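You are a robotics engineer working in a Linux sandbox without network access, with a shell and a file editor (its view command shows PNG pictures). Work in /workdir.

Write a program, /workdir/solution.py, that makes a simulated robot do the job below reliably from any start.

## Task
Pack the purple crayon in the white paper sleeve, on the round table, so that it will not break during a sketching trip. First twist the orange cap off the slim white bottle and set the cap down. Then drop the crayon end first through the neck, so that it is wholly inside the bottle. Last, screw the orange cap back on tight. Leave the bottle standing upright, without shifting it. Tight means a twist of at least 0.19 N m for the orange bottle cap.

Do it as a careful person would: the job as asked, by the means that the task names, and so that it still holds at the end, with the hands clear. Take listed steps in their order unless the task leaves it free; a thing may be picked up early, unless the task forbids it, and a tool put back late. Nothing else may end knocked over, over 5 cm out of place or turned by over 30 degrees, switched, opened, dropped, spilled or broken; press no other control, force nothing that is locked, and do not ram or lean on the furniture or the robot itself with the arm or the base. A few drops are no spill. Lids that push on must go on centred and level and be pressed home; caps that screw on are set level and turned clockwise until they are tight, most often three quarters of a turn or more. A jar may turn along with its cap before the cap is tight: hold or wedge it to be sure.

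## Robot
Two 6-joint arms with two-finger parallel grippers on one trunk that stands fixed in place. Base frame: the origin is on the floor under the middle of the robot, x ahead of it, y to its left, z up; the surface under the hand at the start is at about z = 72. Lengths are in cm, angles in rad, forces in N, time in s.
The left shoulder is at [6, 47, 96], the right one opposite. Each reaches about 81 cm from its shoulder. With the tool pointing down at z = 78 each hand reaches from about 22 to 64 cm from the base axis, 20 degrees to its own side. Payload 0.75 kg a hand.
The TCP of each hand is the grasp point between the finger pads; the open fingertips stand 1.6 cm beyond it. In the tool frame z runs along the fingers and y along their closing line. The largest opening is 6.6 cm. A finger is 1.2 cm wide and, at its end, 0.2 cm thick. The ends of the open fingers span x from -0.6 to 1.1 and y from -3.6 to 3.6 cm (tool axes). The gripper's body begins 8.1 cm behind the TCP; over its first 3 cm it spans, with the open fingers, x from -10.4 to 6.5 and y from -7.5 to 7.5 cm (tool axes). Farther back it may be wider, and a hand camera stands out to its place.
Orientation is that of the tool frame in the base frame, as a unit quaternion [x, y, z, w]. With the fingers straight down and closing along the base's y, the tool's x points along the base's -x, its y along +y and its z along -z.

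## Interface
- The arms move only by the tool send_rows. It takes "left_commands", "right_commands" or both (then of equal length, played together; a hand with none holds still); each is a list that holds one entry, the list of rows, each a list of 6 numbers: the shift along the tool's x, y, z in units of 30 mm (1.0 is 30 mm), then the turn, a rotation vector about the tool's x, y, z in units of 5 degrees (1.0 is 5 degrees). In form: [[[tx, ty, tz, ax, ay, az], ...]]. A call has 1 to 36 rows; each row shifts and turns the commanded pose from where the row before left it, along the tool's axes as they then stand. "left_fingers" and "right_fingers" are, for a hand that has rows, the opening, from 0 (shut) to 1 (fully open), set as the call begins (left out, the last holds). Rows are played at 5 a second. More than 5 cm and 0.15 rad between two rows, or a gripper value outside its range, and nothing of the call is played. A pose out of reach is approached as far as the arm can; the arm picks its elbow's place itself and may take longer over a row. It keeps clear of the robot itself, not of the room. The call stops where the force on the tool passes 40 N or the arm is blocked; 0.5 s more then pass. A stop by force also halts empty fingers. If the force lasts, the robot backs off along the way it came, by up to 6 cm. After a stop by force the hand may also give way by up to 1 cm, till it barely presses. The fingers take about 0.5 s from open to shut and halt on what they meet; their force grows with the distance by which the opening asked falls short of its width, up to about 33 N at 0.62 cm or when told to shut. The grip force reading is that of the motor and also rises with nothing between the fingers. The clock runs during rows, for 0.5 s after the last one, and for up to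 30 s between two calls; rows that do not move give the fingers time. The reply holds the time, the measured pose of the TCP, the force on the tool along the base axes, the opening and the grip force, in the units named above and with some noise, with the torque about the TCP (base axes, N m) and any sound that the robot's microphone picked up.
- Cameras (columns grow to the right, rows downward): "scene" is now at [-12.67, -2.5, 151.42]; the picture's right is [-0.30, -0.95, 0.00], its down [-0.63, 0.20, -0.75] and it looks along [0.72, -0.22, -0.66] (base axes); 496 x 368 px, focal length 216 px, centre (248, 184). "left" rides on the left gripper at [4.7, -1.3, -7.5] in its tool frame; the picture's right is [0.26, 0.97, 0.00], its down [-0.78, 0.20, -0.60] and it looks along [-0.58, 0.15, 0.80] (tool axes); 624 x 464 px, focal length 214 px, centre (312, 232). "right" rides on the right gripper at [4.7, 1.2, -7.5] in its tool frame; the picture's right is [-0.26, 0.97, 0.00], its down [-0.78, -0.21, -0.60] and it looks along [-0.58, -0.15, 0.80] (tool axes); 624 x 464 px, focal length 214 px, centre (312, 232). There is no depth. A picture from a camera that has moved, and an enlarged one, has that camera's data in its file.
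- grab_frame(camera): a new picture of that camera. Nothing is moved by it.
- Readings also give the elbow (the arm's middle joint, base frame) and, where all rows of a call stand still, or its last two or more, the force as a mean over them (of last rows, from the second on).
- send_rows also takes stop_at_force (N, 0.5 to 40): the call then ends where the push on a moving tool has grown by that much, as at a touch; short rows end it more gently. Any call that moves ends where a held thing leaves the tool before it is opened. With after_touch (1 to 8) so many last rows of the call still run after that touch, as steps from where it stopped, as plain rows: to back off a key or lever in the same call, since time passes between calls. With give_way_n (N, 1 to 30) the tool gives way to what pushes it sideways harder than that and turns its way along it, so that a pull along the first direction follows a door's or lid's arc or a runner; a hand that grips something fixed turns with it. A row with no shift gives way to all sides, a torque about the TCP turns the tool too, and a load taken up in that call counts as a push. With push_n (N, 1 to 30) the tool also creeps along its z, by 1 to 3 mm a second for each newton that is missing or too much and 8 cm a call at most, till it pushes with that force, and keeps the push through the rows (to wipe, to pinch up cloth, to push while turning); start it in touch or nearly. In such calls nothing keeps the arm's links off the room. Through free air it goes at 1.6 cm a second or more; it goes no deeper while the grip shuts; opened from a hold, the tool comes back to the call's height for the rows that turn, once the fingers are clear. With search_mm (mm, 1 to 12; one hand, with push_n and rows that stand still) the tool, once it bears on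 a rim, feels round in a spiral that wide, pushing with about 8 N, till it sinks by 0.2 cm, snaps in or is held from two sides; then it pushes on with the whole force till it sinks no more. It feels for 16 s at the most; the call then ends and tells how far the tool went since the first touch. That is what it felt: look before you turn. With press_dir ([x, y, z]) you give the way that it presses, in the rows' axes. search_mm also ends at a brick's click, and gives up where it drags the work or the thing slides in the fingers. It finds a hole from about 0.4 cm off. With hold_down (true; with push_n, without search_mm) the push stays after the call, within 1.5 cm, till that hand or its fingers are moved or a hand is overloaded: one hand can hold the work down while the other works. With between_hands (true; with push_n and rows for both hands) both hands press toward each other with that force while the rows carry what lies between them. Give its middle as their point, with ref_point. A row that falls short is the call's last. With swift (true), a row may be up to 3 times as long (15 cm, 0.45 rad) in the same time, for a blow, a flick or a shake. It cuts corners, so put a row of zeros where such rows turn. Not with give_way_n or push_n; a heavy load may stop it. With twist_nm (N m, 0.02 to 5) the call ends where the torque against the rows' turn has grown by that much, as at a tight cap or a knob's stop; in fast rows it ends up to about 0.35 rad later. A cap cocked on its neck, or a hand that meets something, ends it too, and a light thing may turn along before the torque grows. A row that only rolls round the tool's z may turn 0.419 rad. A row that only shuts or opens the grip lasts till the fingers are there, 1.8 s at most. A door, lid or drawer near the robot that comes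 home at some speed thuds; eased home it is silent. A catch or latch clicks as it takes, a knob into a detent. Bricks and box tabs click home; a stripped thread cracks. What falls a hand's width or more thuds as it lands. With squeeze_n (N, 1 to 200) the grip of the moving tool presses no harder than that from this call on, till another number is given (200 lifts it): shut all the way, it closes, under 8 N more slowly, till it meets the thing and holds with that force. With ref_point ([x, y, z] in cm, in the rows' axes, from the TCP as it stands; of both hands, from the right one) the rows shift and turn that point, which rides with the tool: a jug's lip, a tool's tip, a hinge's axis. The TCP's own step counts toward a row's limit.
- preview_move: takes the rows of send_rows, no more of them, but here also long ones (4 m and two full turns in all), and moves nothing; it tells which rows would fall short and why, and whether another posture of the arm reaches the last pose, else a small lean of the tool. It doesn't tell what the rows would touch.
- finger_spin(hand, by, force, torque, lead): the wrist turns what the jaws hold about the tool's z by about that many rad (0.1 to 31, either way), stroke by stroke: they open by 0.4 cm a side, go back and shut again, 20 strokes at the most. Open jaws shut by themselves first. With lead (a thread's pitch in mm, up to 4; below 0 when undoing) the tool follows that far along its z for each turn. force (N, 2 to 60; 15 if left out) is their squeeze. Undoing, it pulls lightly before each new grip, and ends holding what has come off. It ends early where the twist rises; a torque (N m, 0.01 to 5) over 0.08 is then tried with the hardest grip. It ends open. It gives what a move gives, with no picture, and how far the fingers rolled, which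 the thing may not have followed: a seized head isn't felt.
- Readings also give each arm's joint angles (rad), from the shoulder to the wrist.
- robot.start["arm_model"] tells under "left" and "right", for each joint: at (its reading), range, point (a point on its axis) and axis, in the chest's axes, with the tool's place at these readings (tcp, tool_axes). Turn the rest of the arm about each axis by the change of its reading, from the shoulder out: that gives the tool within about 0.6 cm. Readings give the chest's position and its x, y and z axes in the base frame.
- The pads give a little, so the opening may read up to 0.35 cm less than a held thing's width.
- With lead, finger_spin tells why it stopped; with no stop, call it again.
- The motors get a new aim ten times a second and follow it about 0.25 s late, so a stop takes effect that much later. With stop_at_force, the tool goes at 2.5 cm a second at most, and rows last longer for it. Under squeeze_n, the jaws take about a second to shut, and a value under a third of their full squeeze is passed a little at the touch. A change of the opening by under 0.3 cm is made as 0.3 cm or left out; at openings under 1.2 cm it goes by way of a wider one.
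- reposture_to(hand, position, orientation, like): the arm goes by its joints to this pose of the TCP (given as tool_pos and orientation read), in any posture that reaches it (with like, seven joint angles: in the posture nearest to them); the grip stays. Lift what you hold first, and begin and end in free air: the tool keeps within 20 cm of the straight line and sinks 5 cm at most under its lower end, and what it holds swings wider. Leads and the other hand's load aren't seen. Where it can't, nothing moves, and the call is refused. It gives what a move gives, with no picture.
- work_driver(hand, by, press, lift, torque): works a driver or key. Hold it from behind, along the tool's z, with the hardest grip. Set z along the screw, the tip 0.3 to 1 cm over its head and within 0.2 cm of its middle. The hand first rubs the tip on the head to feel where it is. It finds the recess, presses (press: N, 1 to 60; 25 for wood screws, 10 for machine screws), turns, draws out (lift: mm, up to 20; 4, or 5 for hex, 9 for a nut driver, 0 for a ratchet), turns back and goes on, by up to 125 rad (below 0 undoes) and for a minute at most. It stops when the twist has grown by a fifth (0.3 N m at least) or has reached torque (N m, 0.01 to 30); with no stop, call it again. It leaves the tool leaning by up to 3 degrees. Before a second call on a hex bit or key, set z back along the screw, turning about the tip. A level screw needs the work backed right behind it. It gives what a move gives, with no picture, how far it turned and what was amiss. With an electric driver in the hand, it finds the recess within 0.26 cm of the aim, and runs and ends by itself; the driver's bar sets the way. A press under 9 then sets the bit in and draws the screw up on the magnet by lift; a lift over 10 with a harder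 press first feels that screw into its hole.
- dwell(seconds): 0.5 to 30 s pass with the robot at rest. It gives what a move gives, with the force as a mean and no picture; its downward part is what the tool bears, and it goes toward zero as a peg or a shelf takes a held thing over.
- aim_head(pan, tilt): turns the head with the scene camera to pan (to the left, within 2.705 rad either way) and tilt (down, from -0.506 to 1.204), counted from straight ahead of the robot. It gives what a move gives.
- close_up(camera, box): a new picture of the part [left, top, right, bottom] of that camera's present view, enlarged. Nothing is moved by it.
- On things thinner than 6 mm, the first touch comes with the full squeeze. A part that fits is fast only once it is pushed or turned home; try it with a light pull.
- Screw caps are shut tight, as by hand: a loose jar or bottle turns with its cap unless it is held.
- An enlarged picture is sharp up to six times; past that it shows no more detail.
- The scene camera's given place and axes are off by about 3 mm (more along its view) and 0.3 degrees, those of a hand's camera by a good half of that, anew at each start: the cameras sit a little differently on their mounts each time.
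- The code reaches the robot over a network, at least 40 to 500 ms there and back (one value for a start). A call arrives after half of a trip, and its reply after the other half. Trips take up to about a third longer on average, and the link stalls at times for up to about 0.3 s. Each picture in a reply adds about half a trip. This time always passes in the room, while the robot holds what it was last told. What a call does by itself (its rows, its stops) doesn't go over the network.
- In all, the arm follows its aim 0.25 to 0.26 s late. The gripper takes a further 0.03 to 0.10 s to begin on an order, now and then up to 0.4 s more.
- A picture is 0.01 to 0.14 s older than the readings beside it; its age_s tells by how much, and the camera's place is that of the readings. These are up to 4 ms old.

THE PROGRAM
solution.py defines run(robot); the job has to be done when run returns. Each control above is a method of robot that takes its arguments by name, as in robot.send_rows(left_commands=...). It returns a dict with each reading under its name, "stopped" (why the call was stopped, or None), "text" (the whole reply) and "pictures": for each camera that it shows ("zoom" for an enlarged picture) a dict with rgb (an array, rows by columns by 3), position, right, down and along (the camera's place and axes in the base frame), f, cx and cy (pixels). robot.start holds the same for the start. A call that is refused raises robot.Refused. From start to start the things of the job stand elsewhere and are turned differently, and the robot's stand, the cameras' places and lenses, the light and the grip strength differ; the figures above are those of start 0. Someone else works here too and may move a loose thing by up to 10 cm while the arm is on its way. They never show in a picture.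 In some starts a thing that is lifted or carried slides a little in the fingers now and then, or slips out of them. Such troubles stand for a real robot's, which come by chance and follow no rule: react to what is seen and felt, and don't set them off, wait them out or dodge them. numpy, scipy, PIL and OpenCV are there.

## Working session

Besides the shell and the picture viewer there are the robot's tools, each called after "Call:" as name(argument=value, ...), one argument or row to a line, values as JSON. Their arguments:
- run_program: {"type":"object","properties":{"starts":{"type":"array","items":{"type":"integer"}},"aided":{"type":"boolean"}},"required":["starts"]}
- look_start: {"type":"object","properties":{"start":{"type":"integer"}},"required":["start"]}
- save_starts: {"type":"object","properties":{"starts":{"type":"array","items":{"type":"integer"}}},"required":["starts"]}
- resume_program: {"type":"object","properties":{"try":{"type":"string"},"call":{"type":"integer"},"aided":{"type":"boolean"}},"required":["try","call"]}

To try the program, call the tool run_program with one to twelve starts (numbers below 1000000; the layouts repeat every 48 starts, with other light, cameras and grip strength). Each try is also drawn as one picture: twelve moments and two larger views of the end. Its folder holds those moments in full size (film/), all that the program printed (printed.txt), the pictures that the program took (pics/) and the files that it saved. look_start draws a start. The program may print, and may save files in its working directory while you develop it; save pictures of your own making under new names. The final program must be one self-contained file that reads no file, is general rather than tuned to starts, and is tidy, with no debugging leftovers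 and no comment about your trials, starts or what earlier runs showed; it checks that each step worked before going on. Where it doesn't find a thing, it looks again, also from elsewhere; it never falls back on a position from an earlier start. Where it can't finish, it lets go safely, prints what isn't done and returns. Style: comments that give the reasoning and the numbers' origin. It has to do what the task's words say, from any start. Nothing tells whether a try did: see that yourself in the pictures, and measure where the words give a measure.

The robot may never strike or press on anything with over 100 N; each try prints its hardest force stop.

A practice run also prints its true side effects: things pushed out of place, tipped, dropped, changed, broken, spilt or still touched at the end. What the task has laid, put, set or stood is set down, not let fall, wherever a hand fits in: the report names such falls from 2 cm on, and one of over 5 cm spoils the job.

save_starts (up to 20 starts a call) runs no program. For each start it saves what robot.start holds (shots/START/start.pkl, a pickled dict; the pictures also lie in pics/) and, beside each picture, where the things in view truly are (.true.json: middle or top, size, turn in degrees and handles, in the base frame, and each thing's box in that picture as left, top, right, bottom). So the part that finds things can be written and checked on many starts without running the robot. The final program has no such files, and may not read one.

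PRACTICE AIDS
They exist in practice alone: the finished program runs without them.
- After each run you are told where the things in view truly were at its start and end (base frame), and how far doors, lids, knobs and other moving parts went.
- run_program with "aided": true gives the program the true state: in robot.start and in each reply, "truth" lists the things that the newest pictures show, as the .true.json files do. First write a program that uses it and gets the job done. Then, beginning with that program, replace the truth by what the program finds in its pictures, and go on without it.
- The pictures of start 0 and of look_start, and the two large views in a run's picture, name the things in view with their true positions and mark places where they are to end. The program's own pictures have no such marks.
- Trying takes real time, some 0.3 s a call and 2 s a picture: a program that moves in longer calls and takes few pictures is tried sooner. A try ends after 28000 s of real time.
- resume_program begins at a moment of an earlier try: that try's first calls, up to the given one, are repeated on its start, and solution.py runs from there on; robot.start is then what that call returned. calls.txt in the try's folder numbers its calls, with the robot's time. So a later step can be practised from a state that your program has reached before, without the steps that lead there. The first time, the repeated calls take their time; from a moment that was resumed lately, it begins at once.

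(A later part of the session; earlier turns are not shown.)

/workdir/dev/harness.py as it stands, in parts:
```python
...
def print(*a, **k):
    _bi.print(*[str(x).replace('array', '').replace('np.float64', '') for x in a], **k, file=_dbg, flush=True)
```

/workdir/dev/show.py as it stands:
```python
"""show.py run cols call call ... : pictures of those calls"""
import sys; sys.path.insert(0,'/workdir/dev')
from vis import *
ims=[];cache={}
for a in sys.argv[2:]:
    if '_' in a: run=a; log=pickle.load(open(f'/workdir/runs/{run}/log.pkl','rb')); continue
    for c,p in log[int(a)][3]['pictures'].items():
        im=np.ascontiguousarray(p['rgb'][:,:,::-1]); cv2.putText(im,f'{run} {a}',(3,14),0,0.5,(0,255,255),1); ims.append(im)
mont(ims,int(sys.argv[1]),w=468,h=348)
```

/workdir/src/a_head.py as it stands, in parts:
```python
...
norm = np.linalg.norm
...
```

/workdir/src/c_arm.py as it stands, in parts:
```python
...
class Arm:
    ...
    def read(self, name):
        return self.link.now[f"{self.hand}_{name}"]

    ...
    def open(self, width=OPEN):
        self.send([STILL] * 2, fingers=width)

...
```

```bash
cd /workdir && cat src/a_head.py src/c_arm.py
```

```text
"""Pack the purple crayon in the slim white bottle: cap off, crayon in, cap on tight.

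One hand holds the bottle from the side while the other turns the cap from above, with its last
joint alone. Both hands have to reach the bottle for that, since it turns along unless it is held.
Where they do not, the bottle is carried to the nearest place where they do, and put back last.

The arms are soft and their readings are off by degrees, while the cap has only 0.2 cm of play on
the neck. So each arm first learns its errors by looking at the bottle, its commands allow for sag
and friction, and every close fit is measured with a hand's camera. Bottle, cap and crayon are
round about one axis, so one outline fit finds them all.

Each step begins by clearing the hands and looking anew; one that goes wrong is simply begun again.
Lengths are in cm, forces in N, torques in N m, angles in rad unless they are said to be degrees.
"""
from collections import namedtuple
from functools import cache
from itertools import product

import cv2
import numpy as np
from scipy.optimize import least_squares
from scipy.spatial import cKDTree
from scipy.spatial.distance import cdist
from scipy.spatial.transform import Rotation

norm = np.linalg.norm
UP = np.array([0.0, 0.0, 1.0])
TABLE = 72.0   # the table's height, from the task
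PLATFORM = (18, 82)   # x and z of the front edge of the robot's own platform, measured in pictures

# The things' profiles as (length along the axis, radius), measured in enlarged pictures.
BODY = np.array([(0, 1.35), (0.15, 1.5), (12.2, 1.5), (13.2, 1.1)])
NECK = np.array([(13.2, 1.1), (15.0, 1.1)])
CAP = np.array([(0, 1.55), (2.3, 1.55), (2.4, 1.45)])
BUTT = np.array([(0, 0.4), (0.5, 0.4)])
SLEEVE = np.array([(0.5, 0.425), (7.45, 0.425)])
POINT = np.array([(7.45, 0.4), (7.8, 0.4), (9.2, 0.16)])
CAP_SEAT, RIM = 13.4, 15.0   # the tight cap's lower edge and the neck's rim, over the bottle's foot
BOTTLE_WIDTH, CAP_WIDTH = 3.0, 3.1
CRAYON_LENGTH, CRAYON_RADIUS = 9.2, 0.42


# ---------------------------------------------------------------- geometry

def unit(v):
    return np.asarray(v, float) / norm(v)


def turn(rotvec):
    return cv2.Rodrigues(np.asarray(rotvec, float))[0]


def rotvec(matrix):
    return Rotation.from_matrix(matrix).as_rotvec()


def about_z(a):
    return np.array([[np.cos(a), -np.sin(a), 0], [np.sin(a), np.cos(a), 0], [0, 0, 1]])


def about_y(a):
    return np.array([[np.cos(a), 0, np.sin(a)], [0, 1, 0], [-np.sin(a), 0, np.cos(a)]])


def frame(z, x):
    """Axes (as columns) with z as given and x as near to the given one as can be."""
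    z = unit(z)
    x = unit(x - z * np.dot(x, z))
    return np.column_stack([x, np.cross(z, x), z])


def square_to(axis):
    """Two unit vectors square to the axis and to each other."""
    return frame(axis, np.eye(3)[np.argmin(np.abs(axis))]).T[:2]


def bend(a, b):
    """The smallest rotation that takes direction a to direction b."""
    cross = np.cross(unit(a), unit(b))
    return turn(cross / max(norm(cross), 1e-9) * np.arctan2(norm(cross), unit(a) @ unit(b)))


def degrees_between(a, b):
    return np.degrees(np.arccos(np.clip(unit(a) @ unit(b), -1, 1)))


def around(middle, radius, step):
    """A square grid of places on the table."""
    grid = np.mgrid[-radius:radius:step, -radius:radius:step].reshape(2, -1).T
    return np.insert(middle[:2] + grid, 2, TABLE, axis=1)


def rings(base, axis, profile, count=72):
    """Points on the surface that a profile sweeps about its axis."""
    phi = np.arange(count) * 2 * np.pi / count
    circle = np.column_stack([np.cos(phi), np.sin(phi)]) @ square_to(axis)
    return np.vstack([base + s * axis + r * circle for s, r in profile])


def bottle_points(foot):
    return rings(foot, UP, [(0, 1.5), (16, 1.5)], 8)


def crayon_ends(base, axis):
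    return base + np.outer([0, CRAYON_LENGTH], axis)


def crayon_middle(crayon):
    return crayon.base + crayon.axis * CRAYON_LENGTH / 2


# ---------------------------------------------------------------- the arms

OPEN = 6.6    # the largest opening
TIP = 1.6     # how far the fingertips stand beyond the TCP
STILL = [0.0] * 6
# Joints that choose between the two wrist postures: bent down, or in line with the forearm.
WRIST_DOWN = np.array([0, 0, 2, 0, 1.4, 0])
WRIST_AHEAD = np.zeros(6)


def block(x, y, z):
    return list(product(*[np.linspace(low, high, int((high - low) / 2.6) + 2) for low, high in (x, y, z)]))


# Points on the hand, in the tool's axes: the body (a cross within the task's bounds), the wrist, and
# the open fingers, which are wedges that grow by 0.3 cm a cm.
HULL = np.array(block((-2.6, 2.6), (-7.5, 7.5), (-11.5, -7.5)) + block((-10.4, 6.5), (-2.3, 2.3), (-13, -8))
                + block((-3, 3), (-3, 3), (-24, -13))
                + [(x * (0.85 + 0.3 * d), y * (3.5 + 0.3 * d), TIP - d)
                   for x in (-1, 0, 1) for y in (-1, 1) for d in (0, 2.3, 4.6, 7)])


class Trouble(Exception):
    """A step has not worked."""


class Link:
    """The robot's calls; keeps the newest readings."""

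    def __init__(self, robot):
        self.robot = robot
        self.now = dict(robot.start)

    def __call__(self, name, **arguments):
        try:
            reply = getattr(self.robot, name)(**arguments)
        except self.robot.Refused as refusal:
            raise Trouble(f"{name} was refused: {refusal}") from None
        self.now.update({key: value for key, value in reply.items() if value is not None})
        return reply


def close_up(link, camera, whole, points, margin):
    """An enlarged picture (six times at most) that holds these points, with a margin (rad) round them."""
    uv = whole.pixel(points)
    low, high = uv.min(0) - margin * whole.f, uv.max(0) + margin * whole.f
    half = whole.size * np.clip(np.max((high - low) / whole.size), 1 / 6, 1) / 2
    middle = np.clip((low + high) / 2, half, whole.size - half)
    box = [int(round(v)) for v in np.append(middle - half, middle + half)]
    return View(link("close_up", camera=camera, box=box)["pictures"]["zoom"])


class Chain:
    """An arm's geometry, from the robot's arm model: waist, shoulder, elbow and a wrist whose three axes meet."""

    LIVE = [0, 1, 3, 4, 5, 6]   # the third of the seven listed joints does not move

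    def __init__(self, model, chest):
        points = np.array(model["point"] + [model["tcp"]]) + chest
        self.shoulder = points[1]
        self.upper, self.fore, self.nose = norm(np.diff(points[[1, 3, 5, 7]], axis=0), axis=1)
        upper = points[3] - points[1]
        # the upper arm is cranked: it leans by this much more than the shoulder reads
        self.kink = np.arctan2(upper @ np.cross(model["axis"][1], UP), upper[2]) - model["at"][1]
        mirror = np.sign(model["axis"][0][2])
        self.signs = np.array([mirror, 1, 1, mirror, 1, mirror])
        self.limits = np.sort(np.array(model["range"])[self.LIVE].T * self.signs, axis=0)

    def forward(self, q):
        waist = about_z(q[0])
        forearm = waist @ about_y(q[1] + q[2])
        axes = forearm @ about_z(q[3]) @ about_y(q[4]) @ about_z(q[5])
        elbow = self.shoulder + self.upper * waist @ about_y(q[1] + self.kink)[:, 2]
        return elbow + self.fore * forearm[:, 2] + self.nose * axes[:, 2], axes

    def slack(self, place, axes):
        """How much farther from the shoulder the wrist could be."""
        return self.upper + self.fore - norm(place - self.nose * axes[:, 2] - self.shoulder)

    def inverse(self, place, axes):
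        """Both wrist postures with the elbow up; none if the pose is out of reach."""
        wrist = place - self.nose * axes[:, 2] - self.shoulder
        span = norm(wrist)
        if not 5 < span < self.upper + self.fore - 0.05:
            return []
        uneven = (self.upper ** 2 - self.fore ** 2) / span
        up, down = np.arccos((span + uneven) / 2 / self.upper), np.arccos((span - uneven) / 2 / self.fore)
        yaw, lean = np.arctan2(wrist[1], wrist[0]), np.arccos(wrist[2] / span)
        rest = (about_z(yaw) @ about_y(lean + down)).T @ axes
        return [np.array([yaw, lean - up - self.kink, up + down + self.kink,
                          np.arctan2(s * rest[1, 2], s * rest[0, 2]), s * np.arccos(np.clip(rest[2, 2], -1, 1)),
                          np.arctan2(s * rest[2, 1], -s * rest[2, 0])]) for s in (1, -1)]


class Arm:
    """One arm. Poses (place, axes) are true ones, as far as its camera has shown; joint angles are read ones."""

    def __init__(self, link, hand):
        self.link, self.hand = link, hand
        self.chain = Chain(link.now["arm_model"][hand], link.now["chest position"])
        self.shoulder = self.chain.shoulder
        self.errors = np.zeros(12)   # the joints' zeros; shift and turn of the camera on its mount
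        self.sightings = []
        self.droop = np.zeros(6)     # what the joints have lately fallen short by, beyond their usual sag
        self.load = []               # points on what it carries, in the tool's axes
        self.rest = None             # the pose in which what it carries would rest on the table
        self.aim = self.chain.forward(self.joints)   # the commanded pose, from which rows count
        self.picture = link.now["pictures"][hand]
        place, axes = self.aim
        lens = View(self.picture)
        self.lens = axes.T @ (lens.eye - place), lens.axes @ axes

    def read(self, name):
        return self.link.now[f"{self.hand}_{name}"]

    @property
    def joints(self):
        """The encoders' steps of 1.5 mrad, refined with the finer reading of the tool's place."""
        q = np.array(self.read("joint angles"))[Chain.LIVE] * self.chain.signs
        place = self.chain.forward(q)[0]
        jac = np.column_stack([(self.chain.forward(q + d)[0] - place) / 1e-4 for d in 1e-4 * np.eye(6)])
        return q + np.linalg.solve(jac.T @ jac + 200 * np.eye(6), jac.T @ (self.read("tool_pos") - place))

    @property
    def calibrated(self):
        return len(self.sightings) >= 4

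    def forward(self, q):
        return self.chain.forward(q + self.errors[:6])

    @property
    def pose(self):
        return self.forward(self.joints)

    def postures(self, place, axes, margin=0.0):
        """The joints for that pose that keep this margin from their stops."""
        found = [(q - self.errors[:6] + np.pi) % (2 * np.pi) - np.pi for q in self.chain.inverse(place, axes)]
        low, high = self.chain.limits
        return [q for q in found if np.all((q >= low + margin) & (q <= high - margin))]

    def nearest(self, place, axes, like, margin=0.0):
        return min(self.postures(place, axes, margin), key=lambda q: norm(q - like), default=None)

    def hull(self, place, axes):
        return place + np.vstack([HULL, *self.load]) @ axes.T

    def span(self, places):
        return norm(places[..., :2] - self.shoulder[:2], axis=-1)

    def outward(self, place):
        return unit((place - self.shoulder) * [1, 1, 0])

    def pitched(self, place, pitch):
        """Tool axes pointing away from the shoulder and down by pitch degrees, the camera below."""
        out, a = self.outward(place), np.radians(pitch)
        return frame(out * np.cos(a) - UP * np.sin(a), -out * np.sin(a) - UP * np.cos(a))

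    def over(self, place, axis, roll):
        """Tool axes pointing down along that axis, with the last joint at this angle."""
        q = self.nearest(place, bend(UP, axis) @ self.pitched(place, 90), WRIST_DOWN)
        if q is None:
            raise Trouble(f"the {self.hand} arm cannot reach down at {np.round(place, 1)}")
        return self.forward(np.append(q[:5], roll))[1]

    # --- the hand's camera

    def hides(self, view, points):
        """Which of these points the fingers cover in that view."""
        place, axes = self.pose
        x, y, z = np.moveaxis((view.between(points) - place) @ axes, -1, 0)
        wedge, out = 0.3 * (TIP - z), np.abs(y) - self.read("grip_width") / 2
        return np.any((z < TIP + 0.1) & (np.abs(x - 0.25) < 1.0 + wedge) & (out > -0.1) & (out < 0.5 + wedge), 1)

    def camera(self, q, eye, axes, errors):
        """The true place and axes of the camera from those that are given at these joints."""
        (read, read_axes), (true, true_axes) = self.chain.forward(q), self.chain.forward(q + errors[:6])
        return (true + true_axes @ (read_axes.T @ (eye - read) + errors[6:9]),
                axes @ read_axes @ (true_axes @ turn(errors[9:])).T)

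    def look(self, points, margin=0.08):
        """An enlarged picture of these points, with the camera's true pose."""
        q, whole = self.joints, View(self.picture)
        place, axes = self.chain.forward(q)
        whole.eye, whole.axes = self.camera(q, place + axes @ self.lens[0], self.lens[1] @ axes.T, self.errors)
        view = close_up(self.link, self.hand, whole, points, margin)
        view.given = self.joints, view.eye, view.axes
        view.eye, view.axes = self.camera(*view.given, self.errors)
        return view

    def learn(self, view, seen, foot):
        """Add a sighting of the upright bottle at a known place, and fit the errors to all sightings."""
        # beyond the picture's own doubt, play in the gears leaves about 1 mm and 0.2 degrees
        doubt = seen.doubt + np.diag(np.square([0.1, 0.1, 0.1, 0.0035, 0.0035]))
        self.sightings.append((view.given, view.axes @ (seen.base - view.eye), view.axes @ seen.axis, foot,
                               square_to(seen.axis), np.linalg.cholesky(np.linalg.inv(doubt)).T))
        # the errors' sizes as the task gives them: degrees at the hand; 2 mm and 0.2 degrees for the camera
        usual = np.array([0.02, 0.025, 0.025, 0.05, 0.05, 0.05] + [0.2] * 3 + [0.004] * 3)

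        def misses(scaled):
            out = [scaled]
            for given, base, axis, place, across, weight in self.sightings:
                eye, axes = self.camera(*given, scaled * usual)
                out.append(weight @ np.append(eye + base @ axes - place, across @ (axis @ axes - UP)))
            return np.concatenate(out)

        self.errors = least_squares(misses, self.errors / usual, loss="soft_l1", f_scale=2.0).x * usual

    # --- motion

    def band(self, q):
        """How far the command must lie from each joint before it slides: the middle and the half width.

        The middle is the sag under the links' weight, the half width the friction (both measured
        by turning each joint back and forth).
        """
        upper, fore = np.sin(q[1] + self.chain.kink), np.sin(q[1] + q[2])
        nose = self.chain.forward(q)[1][:, 2] @ about_z(q[0])[:, 0]
        sag = np.array([0, 0.021 * upper + 0.0075 * fore, 0.0066 * fore + 0.0014 * nose, 0, 0.0044 * nose, 0])
        return self.droop - sag, np.array([0.003, 0.019, 0.006, 0.003, 0.004, 0.004])

    def rows_to(self, poses):
        """Rows (in units of 3 cm and 5 degrees) that lead the command through these read poses."""
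        rows = []
        for place, axes in poses:
            start, start_axes = self.aim
            spin = rotvec(start_axes.T @ axes)
            count = int(max(norm(place - start) / 4.5, norm(spin) / 0.14)) + 1   # a row may be 5 cm and 0.15 rad
            for i in range(count):
                shift = (start_axes @ turn(spin * i / count)).T @ (place - start) / count
                rows.append([float(v) for v in np.append(shift / 3.0, np.degrees(spin / count) / 5.0)])
            self.aim = place, axes
        return rows

    def send(self, rows, fingers=None, **options):
        if fingers is not None:
            options[f"{self.hand}_fingers"] = float(np.clip(fingers / OPEN, 0, 1))
        for i in range(0, len(rows), 36):
            reply = self.link("send_rows", **{f"{self.hand}_commands": [rows[i:i + 36]]}, **options)
            if reply["stopped"]:
                self.halt(reply["stopped"])
            if "out of reach" in reply["text"]:
                raise Trouble(f"the {self.hand} arm fell short of its aim")

    def halt(self, why):
        self.aim = self.chain.forward(self.joints)   # a stop sets the command to the measured pose
        raise Trouble(f"the {self.hand} arm was stopped: {why}")

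    def open(self, width=OPEN):
        self.send([STILL] * 2, fingers=width)

    def grip(self, squeeze, width, spare=0.25):
        """Shut the fingers on a thing of that width."""
        self.send([STILL] * 6, fingers=0, squeeze_n=squeeze)
        if self.read("grip_width") > width:
            self.send([STILL] * 6)   # the gripper is late at times
        self.check_grip(width, spare)

    def check_grip(self, width, spare=0.25):
        """The pads give, and the thing may lie a little askew."""
        if not 0.7 * width - 0.1 < self.read("grip_width") < width + spare:
            raise Trouble(f"the {self.hand} fingers read {self.read('grip_width')} cm on a thing of {width} cm")

    def nudge(self, shift):
        """Move the command alone, as for a light lasting push."""
        self.send(self.rows_to([(self.aim[0] + shift, self.aim[1])]))

    def roll(self, by, rate, rise=0.0):
        """Turn the last joint alone, by rate rad a row at most, and rise meanwhile as a thread does."""
        count = int(abs(by) / rate) + 1
        place, axes = self.aim
        self.aim = place - rise * axes[:, 2], axes @ about_z(by)
        row = [0.0, 0.0, float(-rise / count / 3.0), 0.0, 0.0, float(np.degrees(by / count) / 5.0)]
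        self.send([row] * count + [STILL] * 2)

    def path(self, place, axes=None, step=2.0):
        """The joints along the straight way to that pose; None if it leaves the reach or flips the wrist."""
        path = [self.joints]
        start, start_axes = self.forward(path[0])
        spin = rotvec(start_axes.T @ axes) if axes is not None else np.zeros(3)
        count = int(max(norm(place - start) / step, norm(spin) / 0.1)) + 1
        for share in np.arange(1, count + 1) / count:
            path.append(self.nearest(start + share * (place - start), start_axes @ turn(share * spin), path[-1]))
            if path[-1] is None or np.abs(path[-1] - path[-2]).max() > 0.6:
                return None
        return path

    def line(self, place, axes=None, step=2.0, free=True):
        """Go straight, by that step a row. Only a move through free air tells of the droop.

        The command leads each joint by its friction, and at the end goes back to the middle of
        the band, so that the arm neither creeps on nor presses.
        """
        path = self.path(place, axes, step)
        if path is None:
            raise Trouble(f"the {self.hand} arm has no straight way to {np.round(place, 1)}")
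        aims, way = [], np.zeros(6)
        for before, q in zip(path, path[1:]):
            way = np.clip(way + (q - before) / 0.003, -1, 1)   # a joint that barely moves is barely led
            middle, half = self.band(q)
            if not aims:
                aims.append(before + middle + way * half)
            aims.append(q + middle + way * half)
        self.send(self.rows_to([self.chain.forward(q) for q in aims + [aims[-1], path[-1] + middle]]))
        if free:
            self.droop = np.clip(self.droop + 0.4 * np.clip(path[-1] - self.joints, -0.015, 0.015), -0.012, 0.012)

    def sink(self, place, axes):
        """Go down toward that pose, and tell whether something bears the tool before it is there.

        In free air the tool ends within 0.3 cm of its aim, and friction reads as up to 15 N. Height
        left over and upward force together pass the limit only on something firm.
        """
        self.line(place, axes, step=0.4, free=False)
        print('    sink', (self.pose[0] - place).round(2), self.read('contact_force'))  # dbg
        return self.pose[0][2] - place[2] + self.read("contact_force")[2] / 40 > 0.7

    def lower(self, place, axes):
        """Go down to where something stops the tool at about that place."""
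        if not any(self.sink(place - depth * UP, axes) for depth in np.arange(0.4, 2.3, 0.3)):
            raise Trouble(f"nothing bears the {self.hand} tool at {np.round(place, 1)}")

    def settle(self, place, axes, within=0.15, tries=4, step=2.0):
        """Go straight, and again till the tool is there; its height scatters three times as much as the rest."""
        for _ in range(tries):
            self.line(place, axes, step)
            here, here_axes = self.pose
            miss = norm((here - place) * [1, 1, 0.35])
            print('    settle', self.hand, (here - place).round(2), np.degrees(rotvec(here_axes @ axes.T)).round(2))  # dbg
            if miss > 1.2:   # more than friction explains: do not push on
                raise Trouble(f"something keeps the {self.hand} tool {miss:.1f} cm off its aim")
            if miss < within and norm(rotvec(here_axes.T @ axes)) < 0.1 * within:
                return

    def swing(self, goal):
        """Go by the joints. A swing that strays far from the straight line is refused, so it is cut in pieces."""
        start, stride, left = self.joints, 1.5, True
        while left:
            left = int(np.abs(goal - start)[:5].max() / stride)
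            q = start + (goal - start) / (left + 1)
            place, axes = self.chain.forward(q + self.band(q)[0])
            try:
                stopped = self.link("reposture_to", hand=self.hand, position=[float(v) for v in place],
                                    orientation=[float(v) for v in Rotation.from_matrix(axes).as_quat()],
                                    like=[float(v) for v in np.insert(q * self.chain.signs, 2, 0.0)])["stopped"]
            except Trouble:
                print('   refused', start.round(2), q.round(2))  # dbg
                stride, left = np.abs(q - start)[:5].max() * 0.6, True
                if stride < 0.1:
                    raise
                continue
            start, self.aim = q, (place, axes)
            if stopped:
                self.halt(stopped)
```

```bash
cd /workdir && grep -n "" runs/062_start153/dbg.txt | awk '/cap picked/{f=1} f' | grep -v "   turn" | cut -c1-190 | sed -n 1,70p; sed -n 195,232p runs/062_start153/calls.txt | cut -c1-100
```

```text
154:#191 cap picked right t 298.2 pos [ 45.54 -29.35  74.05] F [-2.4, -0.4, -0.2] M [-0.03, 0.0, -0.02] w 2.97 33.1 q [0.424, 0.663, 0.0, 1.731, -0.014, 0.761, -2.805]
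155:   truth [('empty ', [38.8, -16.0, 79.6], 90.0, 0), ('orange', [45.5, -29.2, 73.3], -109.0, 1), ('crayon', [38.9, -15.7, 77.1], -102.0, 92)]
156:  travel right [ 0.76  0.32  1.59 -0.02  1.25 -2.8 ] stops 3 1.2 [4.  1.9 1.8 4.  4. ]
157:  seat 0 [ 0.02 -0.06  2.08] [ 0.2 -0.6] off [-1.39 -1.43  0.01] 18.93 [ 38.99 -16.41  72.  ] [-0.3  0.6] [0.7] [0.86 0.53]
158:   truth [('empty ', [38.8, -16.0, 79.6], 90.0, 0), ('orange', [37.4, -17.5, 92.4], -90.0, 1), ('crayon', [38.8, -15.7, 77.1], -102.0, 92)]
159:    settle right [ 0.26  0.14 -0.02] [ 0.02 -0.22  0.  ]
160:    settle right [-0.02 -0.05 -0.2 ] [-0.2   0.19 -0.02]
161:  seat 0 [-0.11 -0.04  2.  ] [ 0.2 -0.5] off [-0.19 -0.21  0.01] 15.51 [ 38.59 -16.59  71.96] [1.4 1.6] [0.78] [0.62 0.  ]
162:   truth [('empty ', [38.8, -16.0, 79.6], 90.0, 0), ('orange', [38.7, -16.2, 88.9], -90.0, 2), ('crayon', [38.8, -15.7, 77.1], -102.0, 92)]
163:    settle right [-0.05 -0.02  0.22] [ 0.21 -0.06  0.01]
164:  seat 0 [-0.09 -0.03  1.98] [ 0.1 -0.4] off [-0.08 -0.06  0.01] 15.85 [ 38.51 -16.63  71.94] [1.8 1.9] [0.78] [0.62 0.  ]
165:   truth [('empty ', [38.8, -16.0, 79.6], 90.0, 0), ('orange', [38.8, -16.0, 89.2], -90.0, 3), ('crayon', [38.8, -15.7, 77.1], -103.0, 92)]
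166:    sink [0.11 0.11 0.2 ] [1.6, 2.2, -0.6]
167:    sink [0.16 0.16 0.61] [-1.2, -1.0, 2.9]
168:    sink [0.22 0.18 0.93] [-0.6, -1.3, 3.2]
169:#204 seated 14.54 right t 317.3 pos [ 39.26 -15.98  88.43] F [-0.6, -1.3, 3.2] M [0.2, -0.23, -0.01] w 2.97 33.3 q [0.757, 0.461, 0.0, 1.513, -0.021, 1.21, -2.796]
170:   truth [('empty ', [38.8, -16.0, 79.5], 90.0, 0), ('orange', [39.2, -15.7, 87.8], -86.0, 14), ('crayon', [38.9, -15.7, 77.0], -104.0, 92)]
171:  seat 1 [-0.27 -0.06  2.32] [ 1.2 -2.2] off [-0.23  0.03  0.02] 15.17 [ 38.48 -16.64  71.9 ] [2.2 2.1] [0.58] [0.64 0.  ]
172:   truth [('empty ', [38.8, -16.0, 79.5], 90.0, 0), ('orange', [39.0, -15.8, 88.8], -86.0, 15), ('crayon', [38.9, -15.7, 77.0], -104.0, 92)]
173:    settle right [-0.2  -0.04 -0.01] [-0.27  0.22  0.16]
174:    settle right [0.09 0.01 0.08] [ 0.14 -0.17 -0.06]
175:  seat 1 [-0.27 -0.07  2.32] [ 1.  -1.9] off [0.03 0.01 0.01] 15.68 [ 38.46 -16.62  71.89] [2.5 2. ] [0.55] [0.6 0. ]
176:   truth [('empty ', [38.8, -16.0, 79.5], 90.0, 0), ('orange', [39.3, -15.8, 89.3], -86.0, 15), ('crayon', [38.9, -15.7, 77.0], -104.0, 92)]
177:    sink [-0.04  0.08 -0.09] [-2.8, -2.7, -3.3]
178:    sink [0.03 0.09 0.11] [-6.9, -7.1, -2.5]
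179:    sink [0.18 0.24 0.6 ] [8.4, 7.1, 7.3]
180:#213 seated 14.21 right t 330.1 pos [ 39.46 -15.93  88.37] F [8.4, 7.1, 7.3] M [0.2, 0.05, -0.06] w 2.97 32.5 q [0.752, 0.478, 0.0, 1.485, -0.012, 1.237, -2.8]
181:   truth [('empty ', [38.8, -16.0, 79.5], 90.0, 1), ('orange', [39.4, -15.7, 87.8], -86.0, 17), ('crayon', [38.9, -15.7, 77.0], -106.0, 92)]
182:  seat 2 [-0.39 -0.12  2.36] [ 5.3 -2.8] off [-0.36 -0.22  0.02] 15.52 [ 38.44 -16.64  71.88] [2.5 2.1] [0.62] [0.63 0.  ]
183:   truth [('empty ', [38.8, -16.0, 79.5], 90.0, 0), ('orange', [39.2, -15.8, 89.2], -85.0, 18), ('crayon', [38.9, -15.7, 77.0], -105.0, 92)]
184:    settle right [ 0.02 -0.01 -0.14] [-0.2   0.14  0.18]
185:  seat 2 [-0.27 -0.04  1.9 ] [14.2 -1.4] off [ 0.15 -0.08 -0.01] 15.93 [ 38.36 -16.65  71.89] [2.9 2.2] [0.86] [0.56 0.  ]
186:   truth [('empty ', [38.8, -16.0, 79.5], 90.0, 0), ('orange', [39.6, -15.7, 89.1], -85.0, 18), ('crayon', [38.9, -15.7, 77.0], -105.0, 92)]
187:    settle right [0.12 0.03 0.12] [ 0.07 -0.02 -0.21]
188:    settle right [ 0.1   0.05 -0.04] [ 0.25 -0.11 -0.  ]
189:  seat 2 [-0.27 -0.02  1.9 ] [14.3 -1.3] off [ 0.1   0.04 -0.01] 15.56 [ 38.37 -16.66  71.89] [2.9 2.3] [0.86] [0.58 0.  ]
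190:   truth [('empty ', [38.8, -16.0, 79.5], 90.0, 0), ('orange', [39.5, -15.6, 88.7], -85.0, 18), ('crayon', [38.9, -15.7, 77.0], -105.0, 92)]
191:    sink [ 0.02 -0.03  0.17] [-4.8, -4.6, -2.8]
192:    sink [0.22 0.09 0.49] [11.4, 9.8, 8.3]
193:#223 seated 14.71 right t 343.4 pos [ 39.72 -15.79  88.44] F [11.4, 9.8, 8.3] M [-0.26, 0.36, -0.01] w 2.97 33.0 q [0.75, 0.494, 0.0, 1.457, -0.012, 1.264, -2.801]
194:   truth [('empty ', [38.8, -16.0, 79.5], 90.0, 0), ('orange', [39.6, -15.5, 87.9], -85.0, 18), ('crayon', [38.9, -15.7, 77.0], -106.0, 92)]
195:  seat 3 [-0.26 -0.03  1.9 ] [14.8 -1.6] off [ 0.05 -0.    0.  ] 15.46 [ 38.36 -16.65  71.88] [2.8 2.2] [0.88] [0.58 0.  ]
196:   truth [('empty ', [38.8, -16.0, 79.5], 90.0, 0), ('orange', [39.3, -15.7, 88.6], -85.0, 18), ('crayon', [38.9, -15.7, 77.0], -105.0, 92)]
197:    sink [0.02 0.03 0.11] [4.6, 3.8, -0.1]
198:    sink [0.11 0.08 0.42] [1.0, -0.4, 2.8]
199:    sink [-0.05  0.02  0.33] [-3.1, -4.4, -1.2]
200:    sink [0.03 0.07 0.6 ] [-3.3, -2.5, 2.7]
201:#230 seated 13.70 right t 354.4 pos [ 39.32 -15.98  87.44] F [-3.3, -2.5, 2.7] M [0.0, 0.07, -0.05] w 2.97 32.5 q [0.752, 0.492, 0.0, 1.497, -0.012, 1.22, -2.8]
202:   truth [('empty ', [38.9, -15.9, 79.5], 90.0, 1), ('orange', [39.2, -15.7, 86.8], -84.0, 20), ('crayon', [38.9, -15.6, 77.0], -110.0, 91)]
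221:   truth [('empty ', [38.8, -16.0, 79.7], 86.0, 3), ('orange', [39.0, -15.7, 86.8], 7.0, 3), ('crayon', [38.8, -15.7, 77.1], -114.0, 92)]
222:  travel right [ 0.47 -0.51  2.11 -0.02  1.57 -0.02] stops 2 1.2 [4.  4.  3.3 4.  4. ]
223:  travel left [-0.49 -0.54  2.14  0.06  1.52 -0.02] stops 2 1.2 [3.9 4.  4.  4.  4. ]
224:    locate 2 (([ 38.77, -16.45,  72.  ]), ([0.75, 1.  ]))
225:   truth [('empty ', [38.7, -16.1, 79.5], 86.0, 0), ('orange', [38.7, -16.1, 86.6], 7.0, 0), ('crayon', [38.8, -15.8, 77.0], -120.0, 91)]
226:== done screw the cap on tight
227:    locate 2 (([ 38.78, -16.45,  72.  ]), ([0.69, 0.98]))
228:   truth [('empty ', [38.7, -16.1, 79.5], 86.0, 0), ('orange', [38.7, -16.1, 86.6], 7.0, 0), ('crayon', [38.8, -15.8, 77.0], -120.0, 91)]
229:Done.
195 303.8 s reposture_to
196 304.1 s close_up
197 306.6 s send_rows
198 308.2 s send_rows
199 308.6 s close_up
200 310.5 s send_rows
201 310.8 s close_up
202 313.1 s send_rows
203 315.0 s send_rows
204 317.3 s send_rows
205 317.7 s grab_frame
206 319.7 s send_rows
207 320.0 s close_up
208 322.1 s send_rows
209 323.8 s send_rows
210 324.1 s close_up
211 326.4 s send_rows
212 328.3 s send_rows
213 330.1 s send_rows
214 330.5 s grab_frame
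215 332.7 s send_rows
216 333.0 s close_up
217 334.9 s send_rows
218 335.3 s close_up
219 337.1 s send_rows
220 338.9 s send_rows
221 339.3 s close_up
222 341.6 s send_rows
223 343.4 s send_rows
224 343.8 s grab_frame
225 345.9 s send_rows
226 346.3 s close_up
227 348.4 s send_rows
228 350.2 s send_rows
229 352.3 s send_rows
230 354.4 s send_rows
231 354.8 s grab_frame
232 356.9 s send_rows
```

```bash
cd /workdir && cat > dev/an72.py <<'EOF'
import re, glob, sys, ast, numpy as np
rows=[]
for d in sorted(glob.glob('runs/0[56]*_start*')):
    n=int(d.split('/')[1][:3])
    if n<int(sys.argv[1]): continue
    try: L=open(d+'/dbg.txt').read().split('\n')
    except: continue
    last=None; first=None; sinks=[]
    for i,l in enumerate(L):
        if l.startswith('  seat '):
            v=[np.array(x.split(),float) for x in re.findall(r'\[([^\]]*)\]',l)]
            m=int(l.split()[1])
            t=None
            if L[i+1].startswith('   truth'):
                t={k[0][:3]:k for k in ast.literal_eval(L[i+1][9:])}
            if first is None: first=v
            last=(m,v,t); sinks=[]
        if l.startswith('    sink') : sinks.append(np.array(re.findall(r'\[([^\]]*)\]',l)[0].split(),float))
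        if ' seated ' in l and last and last[0]==0:
            m,v,t=last
            h=float(l.split()[2]); q=ast.literal_eval(l[l.index(' q ')+3:]); hand=l.split()[3]
            sh=np.array([6,47 if hand=='left' else -47]); out=v[3][:2]-sh; out/=np.linalg.norm(out); side=np.array([-out[1],out[0]])
            off=np.array(t['ora'][1][:2])-t['emp'][1][:2] if t and 'ora' in t and 'emp' in t else np.array([np.nan]*2)
            f=lambda a: '%5.2f %5.2f'%(a[:2]@out,a[:2]@side)
            print(d[5:].ljust(14), 'h %.2f'%h, 'MISS' if h>14.1 else '    ', 'ax0',f(first[4]),'ax',f(v[4]),'off',f(v[2]),'true',f(off), t and t.get('ora',[0]*4)[3], 'sink',f(sinks[0]))
            first=None; last=None
EOF
python dev/an72.py 55
```

```text
057_start145   h 13.57      ax0  0.34  0.93 ax  0.34  0.93 off -0.11 -0.04 true -0.14 -0.00 3 sink  0.04 -0.09
058_start117   h 13.58      ax0 -0.28  0.61 ax -0.27  0.47 off  0.00  0.02 true -0.09  0.20 4 sink  0.08  0.07
058_start60    h 13.63      ax0  0.82  0.25 ax  0.80  0.11 off -0.06 -0.03 true -0.08 -0.06 1 sink -0.08  0.01
059_start106   h 13.51      ax0  0.07  0.50 ax  0.07  0.50 off -0.06  0.02 true -0.21  0.07 1 sink  0.22  0.01
059_start107   h 13.58      ax0 -0.68  1.26 ax -0.40  1.24 off -0.04 -0.03 true -0.20  0.23 1 sink  0.01  0.06
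059_start108   h 13.63      ax0  0.78  1.46 ax  1.06  1.42 off -0.05  0.13 true  0.06  0.42 4 sink -0.00  0.09
059_start109   h 13.56      ax0  0.71  0.14 ax  0.78  0.07 off -0.08 -0.01 true  0.00  0.00 1 sink -0.02  0.05
059_start110   h 13.51      ax0  0.83  0.33 ax  0.90  0.27 off -0.11 -0.01 true -0.07  0.07 1 sink  0.13 -0.01
059_start111   h 13.59      ax0  0.00 -0.14 ax  0.14 -0.14 off -0.12  0.02 true -0.21 -0.07 1 sink  0.04  0.01
059_start112   h 13.56      ax0 -0.25 -0.45 ax -0.25 -0.45 off  0.01  0.07 true -0.08  0.06 0 sink -0.00 -0.04
059_start113   h 13.50      ax0  0.61  0.67 ax  0.55  0.45 off -0.00  0.07 true -0.01  0.14 1 sink  0.03  0.00
060_start108   h 13.59      ax0  0.63  0.49 ax  0.77  0.47 off -0.03  0.13 true -0.04  0.22 2 sink -0.02 -0.02
060_start114   h 13.54      ax0 -0.01  0.78 ax  0.07  0.72 off -0.13  0.02 true -0.16  0.13 0 sink -0.05  0.02
060_start115   h 13.56      ax0  0.00  0.14 ax  0.07  0.07 off -0.09  0.06 true -0.21  0.07 1 sink  0.11  0.08
060_start116   h 13.52      ax0  0.86  0.59 ax  1.00  0.61 off -0.10  0.09 true -0.02  0.14 1 sink -0.10  0.03
060_start118   h 13.60      ax0  0.39  0.32 ax  0.53  0.30 off -0.03  0.07 true -0.06  0.08 1 sink  0.07 -0.02
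060_start119   h 13.64      ax0  0.82  0.36 ax  0.89  0.30 off -0.05  0.02 true  0.06  0.08 1 sink  0.06 -0.06
060_start120   h 13.50      ax0  0.26  0.31 ax  0.41  0.18 off -0.07 -0.04 true -0.06 -0.08 1 sink  0.15  0.02
060_start121   h 13.46      ax0  0.66  0.62 ax  0.74  0.55 off -0.04  0.00 true -0.08  0.07 1 sink  0.02 -0.02
060_start122   h 13.43      ax0  0.91  0.81 ax  0.92  0.67 off -0.06 -0.01 true  0.06  0.08 2 sink -0.06  0.07
060_start123   h 13.59      ax0 -0.17  0.27 ax -0.15  0.13 off -0.06  0.05 true -0.15  0.13 1 sink  0.07  0.03
061_start122   h 13.54      ax0  0.52  0.48 ax  0.52  0.48 off -0.12  0.02 true -0.14 -0.02 2 sink  0.02  0.05
061_start123   h 13.49      ax0  0.53  0.34 ax  0.55  0.20 off  0.02 -0.00 true  0.06  0.08 1 sink  0.05  0.10
061_start124   h 13.45      ax0  1.12  0.33 ax  1.27  0.19 off -0.09  0.04 true  0.00  0.00 1 sink  0.03  0.04
061_start125   h 13.58      ax0 -0.00  0.14 ax  0.14  0.14 off -0.11 -0.04 true -0.14 -0.00 1 sink  0.06  0.00
061_start126   h 13.58      ax0 -0.40  1.10 ax -0.32  1.03 off -0.06 -0.01 true -0.30  0.11 2 sink -0.07 -0.01
061_start127   h 13.48      ax0  0.53  0.87 ax  0.68  0.73 off -0.01  0.05 true -0.01  0.14 3 sink  0.03  0.04
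061_start128   h 13.43      ax0 -0.28  1.13 ax -0.14  1.13 off -0.09 -0.06 true -0.21  0.07 2 sink  0.08  0.01
061_start129   h 13.61      ax0  0.50  0.34 ax  0.57  0.27 off -0.11  0.06 true -0.07  0.07 1 sink  0.09  0.01
061_start144   h 13.52      ax0 -1.06 -0.03 ax -0.91 -0.16 off  0.05  0.04 true -0.22  0.05 2 sink  0.04  0.07
061_start146   h 13.44      ax0  0.22  0.87 ax  0.30  0.66 off -0.03  0.01 true -0.08  0.07 0 sink  0.20  0.04
062_start148   h 13.44      ax0  0.07  0.72 ax  0.16  0.51 off  0.03  0.02 true  0.00  0.00 1 sink -0.01  0.06
062_start153   h 14.54 MISS ax0  0.19  0.64 ax  2.61  0.16 off -0.10  0.01 true  0.00  0.00 3 sink  0.16  0.01
062_start155   h 13.34      ax0 -0.17  0.65 ax -0.10  0.71 off -0.06  0.04 true -0.13  0.15 1 sink  0.07  0.05
```

```bash
cd /workdir && cat src/b_vision.py
```

```text
# ---------------------------------------------------------------- pictures

# A fitted pose; for each part, the share of its outline that lies on an edge; the pose's covariance.
Seen = namedtuple("Seen", "base axis share doubt")


class View:
    """A picture with its pinhole camera."""

    def __init__(self, picture):
        self.rgb = np.asarray(picture["rgb"], np.float32)
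        self.eye = np.asarray(picture["position"], float)
        self.axes = np.array([picture["right"], picture["down"], picture["along"]], float)
        self.f = picture["f"]
        self.centre = np.array([picture["cx"], picture["cy"]]) - 0.5   # pixel centres are whole numbers
        self.size = np.array(self.rgb.shape[1::-1])
        self.given = None   # of a hand's camera: the joints, and its place and axes before any correction

    def pixel(self, points):
        local = (np.asarray(points) - self.eye) @ self.axes.T
        return self.centre + self.f * local[..., :2] / np.maximum(local[..., 2:], 0.5)

    def ray(self, uv):
        flat = (np.asarray(uv) - self.centre) / self.f
        return np.concatenate([flat, np.ones_like(flat[..., :1])], -1) @ self.axes

    def meet(self, points, place, normal=UP):
        """Where the lines of sight through these points meet the plane through that place."""
        sight = points - self.eye
        return self.eye + sight * ((place - self.eye) @ normal / (sight @ normal))[..., None]

    def between(self, points, count=120):
        """Places along the way from each of these points to the camera."""
        return points[:, None] + np.linspace(0, 1, count)[:, None] * (self.eye - points)[:, None]

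    def scale(self, point):
        """Pixels per cm at that point."""
        return self.f / max((point - self.eye) @ self.axes[2], 0.5)

    def holds(self, uv, margin=0):
        return np.all((uv >= margin) & (uv <= self.size - 1 - margin), -1)

    def sample(self, uv, image=None):
        image = self.rgb if image is None else image
        count = uv.size // 2
        sheet = np.resize(np.float32(uv), (count // 1024 + 1, 1024, 2))   # remap takes neither long nor empty maps
        out = cv2.remap(image, sheet, None, cv2.INTER_LINEAR, borderMode=cv2.BORDER_REPLICATE)
        return out.reshape(-1, *image.shape[2:])[:count].reshape(uv.shape[:-1] + image.shape[2:])


# Colours are ratios of channels, so that sun and shade look alike; the added numbers tame the grain
# in the dark. Each is high on its thing and low on the blue cloth.

def pale(rgb):
    r, g, b = np.moveaxis(rgb, -1, 0)
    return np.minimum((r + 8) / (0.6 * g + 0.4 * b + 8), 1.1)


def orange(rgb):
    r, g, b = np.moveaxis(rgb, -1, 0)
    return np.clip((np.minimum(r, 2.0 * g) - b) / (r + 25), 0, 0.7)


def purple(rgb):
    r, g, b = np.moveaxis(rgb, -1, 0)
    return np.clip(np.minimum(r - 0.9 * g, b - np.maximum(g, 0.6 * r)) / (g + 30), -0.1, 0.3)


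# A thing is a list of parts (profile, colour); the part that tells it from others comes first.
CAPPED = [(CAP + [CAP_SEAT, 0], orange), (BODY, pale)]
UNCAPPED = [(BODY, pale), (NECK, pale)]
LOOSE_CAP = [(CAP, orange)]
CRAYON = [(POINT, purple), (SLEEVE, pale), (BUTT, purple)]


def outline(view, base, axis, parts, hidden):
    """Points on the visible outline, 5 pixels apart: places, outward normals in the picture, part numbers.

    hidden(view, points), if given, tells which points something else covers.
    """
    found = []
    for number, (profile, _) in enumerate(parts):
        points = rings(base, axis, profile)
        hull = cv2.convexHull(view.pixel(points).astype(np.float32), returnPoints=False)[:, 0]
        points = points[np.append(hull, hull[0])]
        side = np.diff(view.pixel(points), axis=0)
        length = np.maximum(norm(side, axis=1), 1e-6)
        ends = np.append(0, np.cumsum(length))
        at = np.linspace(0, ends[-1], min(int(ends[-1] / 5) + 1, 400), endpoint=False)
        i = np.searchsorted(ends, at, side="right") - 1
        share = (at - ends[i]) / length[i]
        depth = np.maximum((points - view.eye) @ view.axes[2], 0.5)
        share = share * depth[i] / (share * depth[i] + (1 - share) * depth[i + 1])   # undo the perspective
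        place = points[i] + share[:, None] * (points[i + 1] - points[i])
        normal = np.column_stack([side[i, 1], -side[i, 0]]) / length[i, None]
        seen = view.holds(view.pixel(place), 4)
        if hidden is not None:
            seen &= ~hidden(view, place)
        # the thing's other parts cover a point where its line of sight passes through them
        sight = view.between(place, 150) - base
        height = sight @ axis
        radius = norm(sight - height[..., None] * axis, axis=-1)
        for other, (shape, _) in enumerate(parts):
            if other != number:
                seen &= ~np.any(radius < np.interp(height, *shape.T, left=-1, right=-1) + 0.04, 1)
        found.append((place[seen], normal[seen], np.full(seen.sum(), number)))
    return [np.concatenate(column) for column in zip(*found)]


def find_edges(view, uv, normal, look, reach):
    """Along each normal: how far out the thing's colour ends, how clear that edge is, the colour inside it."""
    steps = np.arange(-int(reach) - 5, int(reach) + 6)
    tangent = normal[:, ::-1] * [-1, 1]
    strip = np.mean([view.sample(uv[:, None] + steps[:, None] * normal[:, None] + k * tangent[:, None])
                     for k in (-1.5, -0.5, 0.5, 1.5)], 0)
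    inner = (strip[:, 2:-8] + strip[:, 3:-7]) / 2   # 2 to 3 pixels to either side, clear of the edge's blur
    outer = (strip[:, 7:-3] + strip[:, 8:-2]) / 2
    contrast = look(inner) - look(outer)
    if look is pale:
        # against the fingers or burnt-out cloth, white stands out by its brightness alone
        step = np.abs(np.log((inner.mean(-1) + 8) / (outer.mean(-1) + 8)))
        contrast = np.maximum(contrast, np.minimum(0.25 * step, 0.13) * (pale(inner) > 0.92))
    slope = norm(strip[:, 6:-4] - strip[:, 4:-6], axis=-1)
    rows = np.arange(len(uv))
    score = np.maximum(contrast, 0) * np.sqrt(slope)
    best = np.argmax(score * (1 - 0.3 * (steps[5:-5] / max(reach, 1)) ** 2), 1)   # of like edges, the nearer
    # to a fraction of a pixel: the middle of the step from the inner to the outer colour
    change = (inner - outer)[rows, best]
    near = strip[rows[:, None], best[:, None] + np.arange(2, 9)]
    fall = np.maximum(-np.diff(np.einsum("nkc,nc->nk", near, change), axis=1), 0) ** 2 + 1e-9
    offset = steps[5:-5][best] + fall @ np.arange(-2.5, 3) / fall.sum(1)
    return offset, contrast[rows, best], inner[rows, best]


def fit(view, base, axis, parts, reach=0.6, free=(2.0, 2.0, 0.1), hidden=None):
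    """Refine a thing's pose on its outline; None if too little of that is in sight.

    reach is how far (cm) edges are sought at first; it shrinks from round to round. free is how
    far the given pose may be wrong: sideways, in height and in direction.
    """
    base0, axis0 = base, axis
    prior = np.diag(1 / np.square([free[0], free[0], free[1], free[2], free[2]]))
    pixels = reach * view.scale(base + axis * np.mean([p[:, 0].mean() for p, _ in parts]))
    for reach in np.maximum(pixels * np.array([1, 0.7, 0.4, 0.2, 0.1, 0.05]), 3):
        place, normal, part = outline(view, base, axis, parts, hidden)
        if len(place) < 10:
            return None
        uv = view.pixel(place)
        offset, weight = np.zeros((2, len(place)))
        for number, (_, look) in enumerate(parts):
            mine = part == number
            if mine.any():
                offset[mine], contrast, colour = find_edges(view, uv[mine], normal[mine], look, reach)
                bright = (colour[:, 0] > 0.4 * np.median(colour[:, 0])) | (look is purple)   # not a black finger
                weight[mine] = np.clip((contrast - 0.03) / 0.12, 0, 1) * bright
        across = square_to(axis)
        moves = [np.broadcast_to(e, place.shape) for e in np.eye(3)]
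        moves += [np.outer((place - base) @ axis, e) - np.outer((place - base) @ e, axis) for e in across]
        jac = np.column_stack([np.sum((view.pixel(place + 1e-3 * m) - uv) * normal, 1) / 1e-3 for m in moves])
        back = np.append(base0 - base, across @ (axis0 - axis))
        step = np.zeros(5)
        # least squares, with an edge good to 2 pixels, and stray edges counting less and less
        for width in np.geomspace(reach, max(reach / 6, 0.7), 8):
            w = weight / (1 + ((offset - jac @ step) / width) ** 2) ** 2
            info = jac.T @ (w[:, None] * jac) / 4 + prior
            step = np.linalg.solve(info, jac.T @ (w * offset) / 4 + prior @ back)
        base, axis = base + step[:3], unit(axis + step[3:] @ across)
    good = (weight > 0.3) & (np.abs(offset - jac @ step) < 1.5)
    share = np.array([good[part == k].mean() if np.any(part == k) else 0 for k in range(len(parts))])
    return Seen(base, axis, share, np.linalg.inv(info))


def snap(view, base, axis, parts, swing, hidden):
    """A first pose for the fit, where the camera may point wrong by that swing and be rolled by 0.1."""
    place, normal, part = outline(view, base, axis, parts, hidden)
    if len(place) < 10:
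        return base, axis
    thin = slice(None, None, len(place) // 120 + 1)
    place, normal, part = place[thin], normal[thin], part[thin]
    middle = place.mean(0)
    blur = max(1.5, 0.2 * min(p[:, 1].max() for p, _ in parts) * view.scale(middle))
    slopes = []
    for _, look in parts:
        smooth = cv2.GaussianBlur(look(view.rgb).astype(np.float32), (0, 0), blur)
        slopes.append(np.dstack(np.gradient(smooth)[::-1]) * blur * 2.5)   # so scaled, an edge reads its contrast
    along = unit(middle - view.eye)
    grid = np.arange(-swing, swing + 1e-6, max(blur / view.f, swing / 25))
    pairs = np.stack(np.meshgrid(grid, grid), -1).reshape(-1, 2)
    best = (-np.inf, None)
    for roll in np.linspace(-0.1, 0.1, 7):
        turns = Rotation.from_rotvec(pairs @ square_to(along) + roll * along).as_matrix()
        uv = view.pixel(view.eye + np.einsum("kij,nj->kni", turns, place - view.eye))
        score = np.zeros(len(turns))
        for number, slope in enumerate(slopes):
            mine = part == number
            if mine.any():
                edge = -np.sum(view.sample(uv[:, mine], slope) * normal[mine], -1)
                score += np.sum(np.clip(edge, -0.05, 0.2) * view.holds(uv[:, mine]), 1)
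        score *= 1 - 0.1 * np.sum(pairs ** 2, 1) / swing ** 2
        if score.max() > best[0]:
            best = score.max(), turns[score.argmax()]
    return view.eye + best[1] @ (base - view.eye), best[1] @ axis


def stripes(view, parts, bases, axes):
    """For many poses at once: how much more each part has its colour than what lies to both its sides."""
    side = np.cross(axes, bases - view.eye)
    side /= norm(side, axis=1, keepdims=True)
    scores = []
    for profile, look in parts:
        image = look(view.rgb).astype(np.float32)
        s = np.linspace(profile[0, 0] + 0.1, profile[-1, 0] - 0.1, 7)
        middle = bases[:, None] + s[:, None] * axes[:, None]
        out = np.interp(s, *profile.T)[:, None] * side[:, None]
        core = view.sample(view.pixel(middle), image)
        halves = [np.minimum(core, view.sample(view.pixel(middle + 0.5 * k * out), image))
                  - view.sample(view.pixel(middle + k * (1.2 * out + 0.35 * side[:, None])), image) for k in (-1, 1)]
        scores.append(np.clip(np.minimum(*halves), -0.1, 0.3).mean(1))
    return np.mean(scores, 0)


def search(view, parts, middle, radius, count):
    """The likeliest poses on the table round that place, 3 cm apart at least. The crayon lies, the rest stand."""
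    lying = parts is CRAYON
    axes = [about_z(yaw)[:, 0] for yaw in np.radians(np.arange(0, 360, 3))] if lying else [UP]
    found = []
    for profile, look in [part for part in parts if part[1] is parts[0][1]]:
        # only poses that put the part's middle on a pixel of its colour are tried
        along = profile[:, 0].mean()
        seeds = around(middle, radius, 0.25) + (CRAYON_RADIUS if lying else along) * UP
        seeds = seeds[view.holds(view.pixel(seeds))]
        column, row = view.pixel(seeds).round().astype(int).T
        seeds = seeds[look(view.rgb[row, column]) > (0.8 if look is pale else 0.12)]
        found += [np.hstack([seeds - along * axis, np.broadcast_to(axis, seeds.shape)]) for axis in axes]
    poses = np.vstack(found)
    if not len(poses):
        return []
    score = stripes(view, parts, poses[:, :3], poses[:, 3:])
    best = []
    while len(best) < count and score.max() > 0.05:
        pose = poses[score.argmax()]
        best.append((pose[:3], pose[3:]))
        score[norm(poses[:, :3] - pose[:3], axis=1) < 3] = 0
    return best


def locate(view, parts, middle, radius, rise=0.01, hidden=None):
    """The thing's pose on the table near that place, or None where no outline there bears it out.

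    rise is how far the camera's height may be wrong.
    """
    lying = parts is CRAYON
    fits = [fit(view, base, axis, parts, 0.4 if lying else 1.2, (1.5, rise, 0.1 if lying else 0.03), hidden)
            for base, axis in search(view, parts, middle, radius, 2)]
    seen = max(filter(None, fits), key=lambda seen: seen.share.mean(), default=None)
    print('    locate', len(parts), seen and (seen.base.round(2), seen.share.round(2)))  # dbg
    if seen is None:
        return None
    # the loose cap has only one part, and paint tubes share its colour: more of its outline has to fit
    found = seen.share.mean() >= (0.72 if parts is LOOSE_CAP else 0.55) and seen.share[0] >= 0.35
    if lying:
        butt, tip = view.meet(crayon_ends(seen.base, seen.axis), seen.base)   # it lies level
        seen = seen._replace(base=butt, axis=unit(tip - butt))
        # the sun may burn its ends out, so a sleeve that fits well will do; but that must be white, not red
        red, green, _ = np.median(view.sample(view.pixel(np.linspace(butt, tip, 20))), 0)
        found = (found or seen.share[1] >= 0.8) and green > 0.7 * red
    return seen if found else None


def locate_held(view, ends, pivot, hidden):
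    """The hanging crayon's ends, as far as one picture tells; it may have slid, or swivelled about the pivot."""
    axis = unit(ends[1] - ends[0])
    facing = frame(axis, pivot - view.eye)[:, 0]
    slide, aside, swivel = np.mgrid[-3:3.1:0.15, -1.2:1.3:0.12, -0.6:0.61:0.03].reshape(3, -1, 1)
    spins = Rotation.from_rotvec(swivel * facing)
    bases = pivot + spins.apply(ends[0] - pivot + slide * axis + aside * np.cross(axis, facing))
    axes = spins.apply(axis)
    change = norm(np.hstack([slide, 2 * aside, 5 * swivel]), axis=1)
    best = np.argmax(stripes(view, CRAYON, bases, axes) - 0.01 * change)   # of like poses, the least changed
    seen = fit(view, bases[best], axes[best], CRAYON, 0.25, (0.3, 0.3, 0.05), hidden)
    print('    held', np.hstack([slide, aside, swivel])[best].round(2), seen and seen.share.round(2))  # dbg
    if seen is None or seen.share.sum() < 1.0 and seen.share[1] < 0.55:
        return None
    # where neither end shows (one in the neck, one in a glare), nothing speaks for a slide
    back = (ends[0] - seen.base) @ seen.axis * (seen.share[::2].max() < 0.45)
    return crayon_ends(seen.base + back * seen.axis, seen.axis)


def crayon_inside(view, foot):
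    """Whether a look down the neck shows the crayon's upper end: a faint circle of its width in the dark."""
    top = foot + (CRAYON_LENGTH - 0.5) * UP
    shade = cv2.GaussianBlur(np.log(view.rgb.mean(2) + 8), (0, 0), 1.5)
    slope = np.dstack(np.gradient(shade)[::-1])
    grid = np.mgrid[-1.2:1.2:0.025, -1.2:1.2:0.025, 0:1].reshape(3, -1).T
    middles = view.pixel(top + grid[norm(grid, axis=1) < 1.2])
    phi = np.arange(48) * np.pi / 24
    outward = np.column_stack([np.cos(phi), np.sin(phi)])
    scores = []
    for radius in np.arange(0.36, 0.44, 0.02) * view.scale(top):
        edge = view.sample(middles[:, None] + radius * outward, slope)
        across, along = np.sum(edge * outward, -1), np.sum(edge * outward[:, ::-1] * [-1, 1], -1)
        scores.append(np.mean((np.abs(across) > 3 * np.abs(along)) & (np.abs(across) > 0.015), 1).max())
    print('    inside', np.round(scores, 2))  # dbg
    return max(scores) > 0.62   # grain and the neck's own, wider rings fit about half of such a circle at most
```

```bash
cd /workdir && python dev/show.py 2 062_start153 196 199 201 205 && echo ok
```

```text
ok
```

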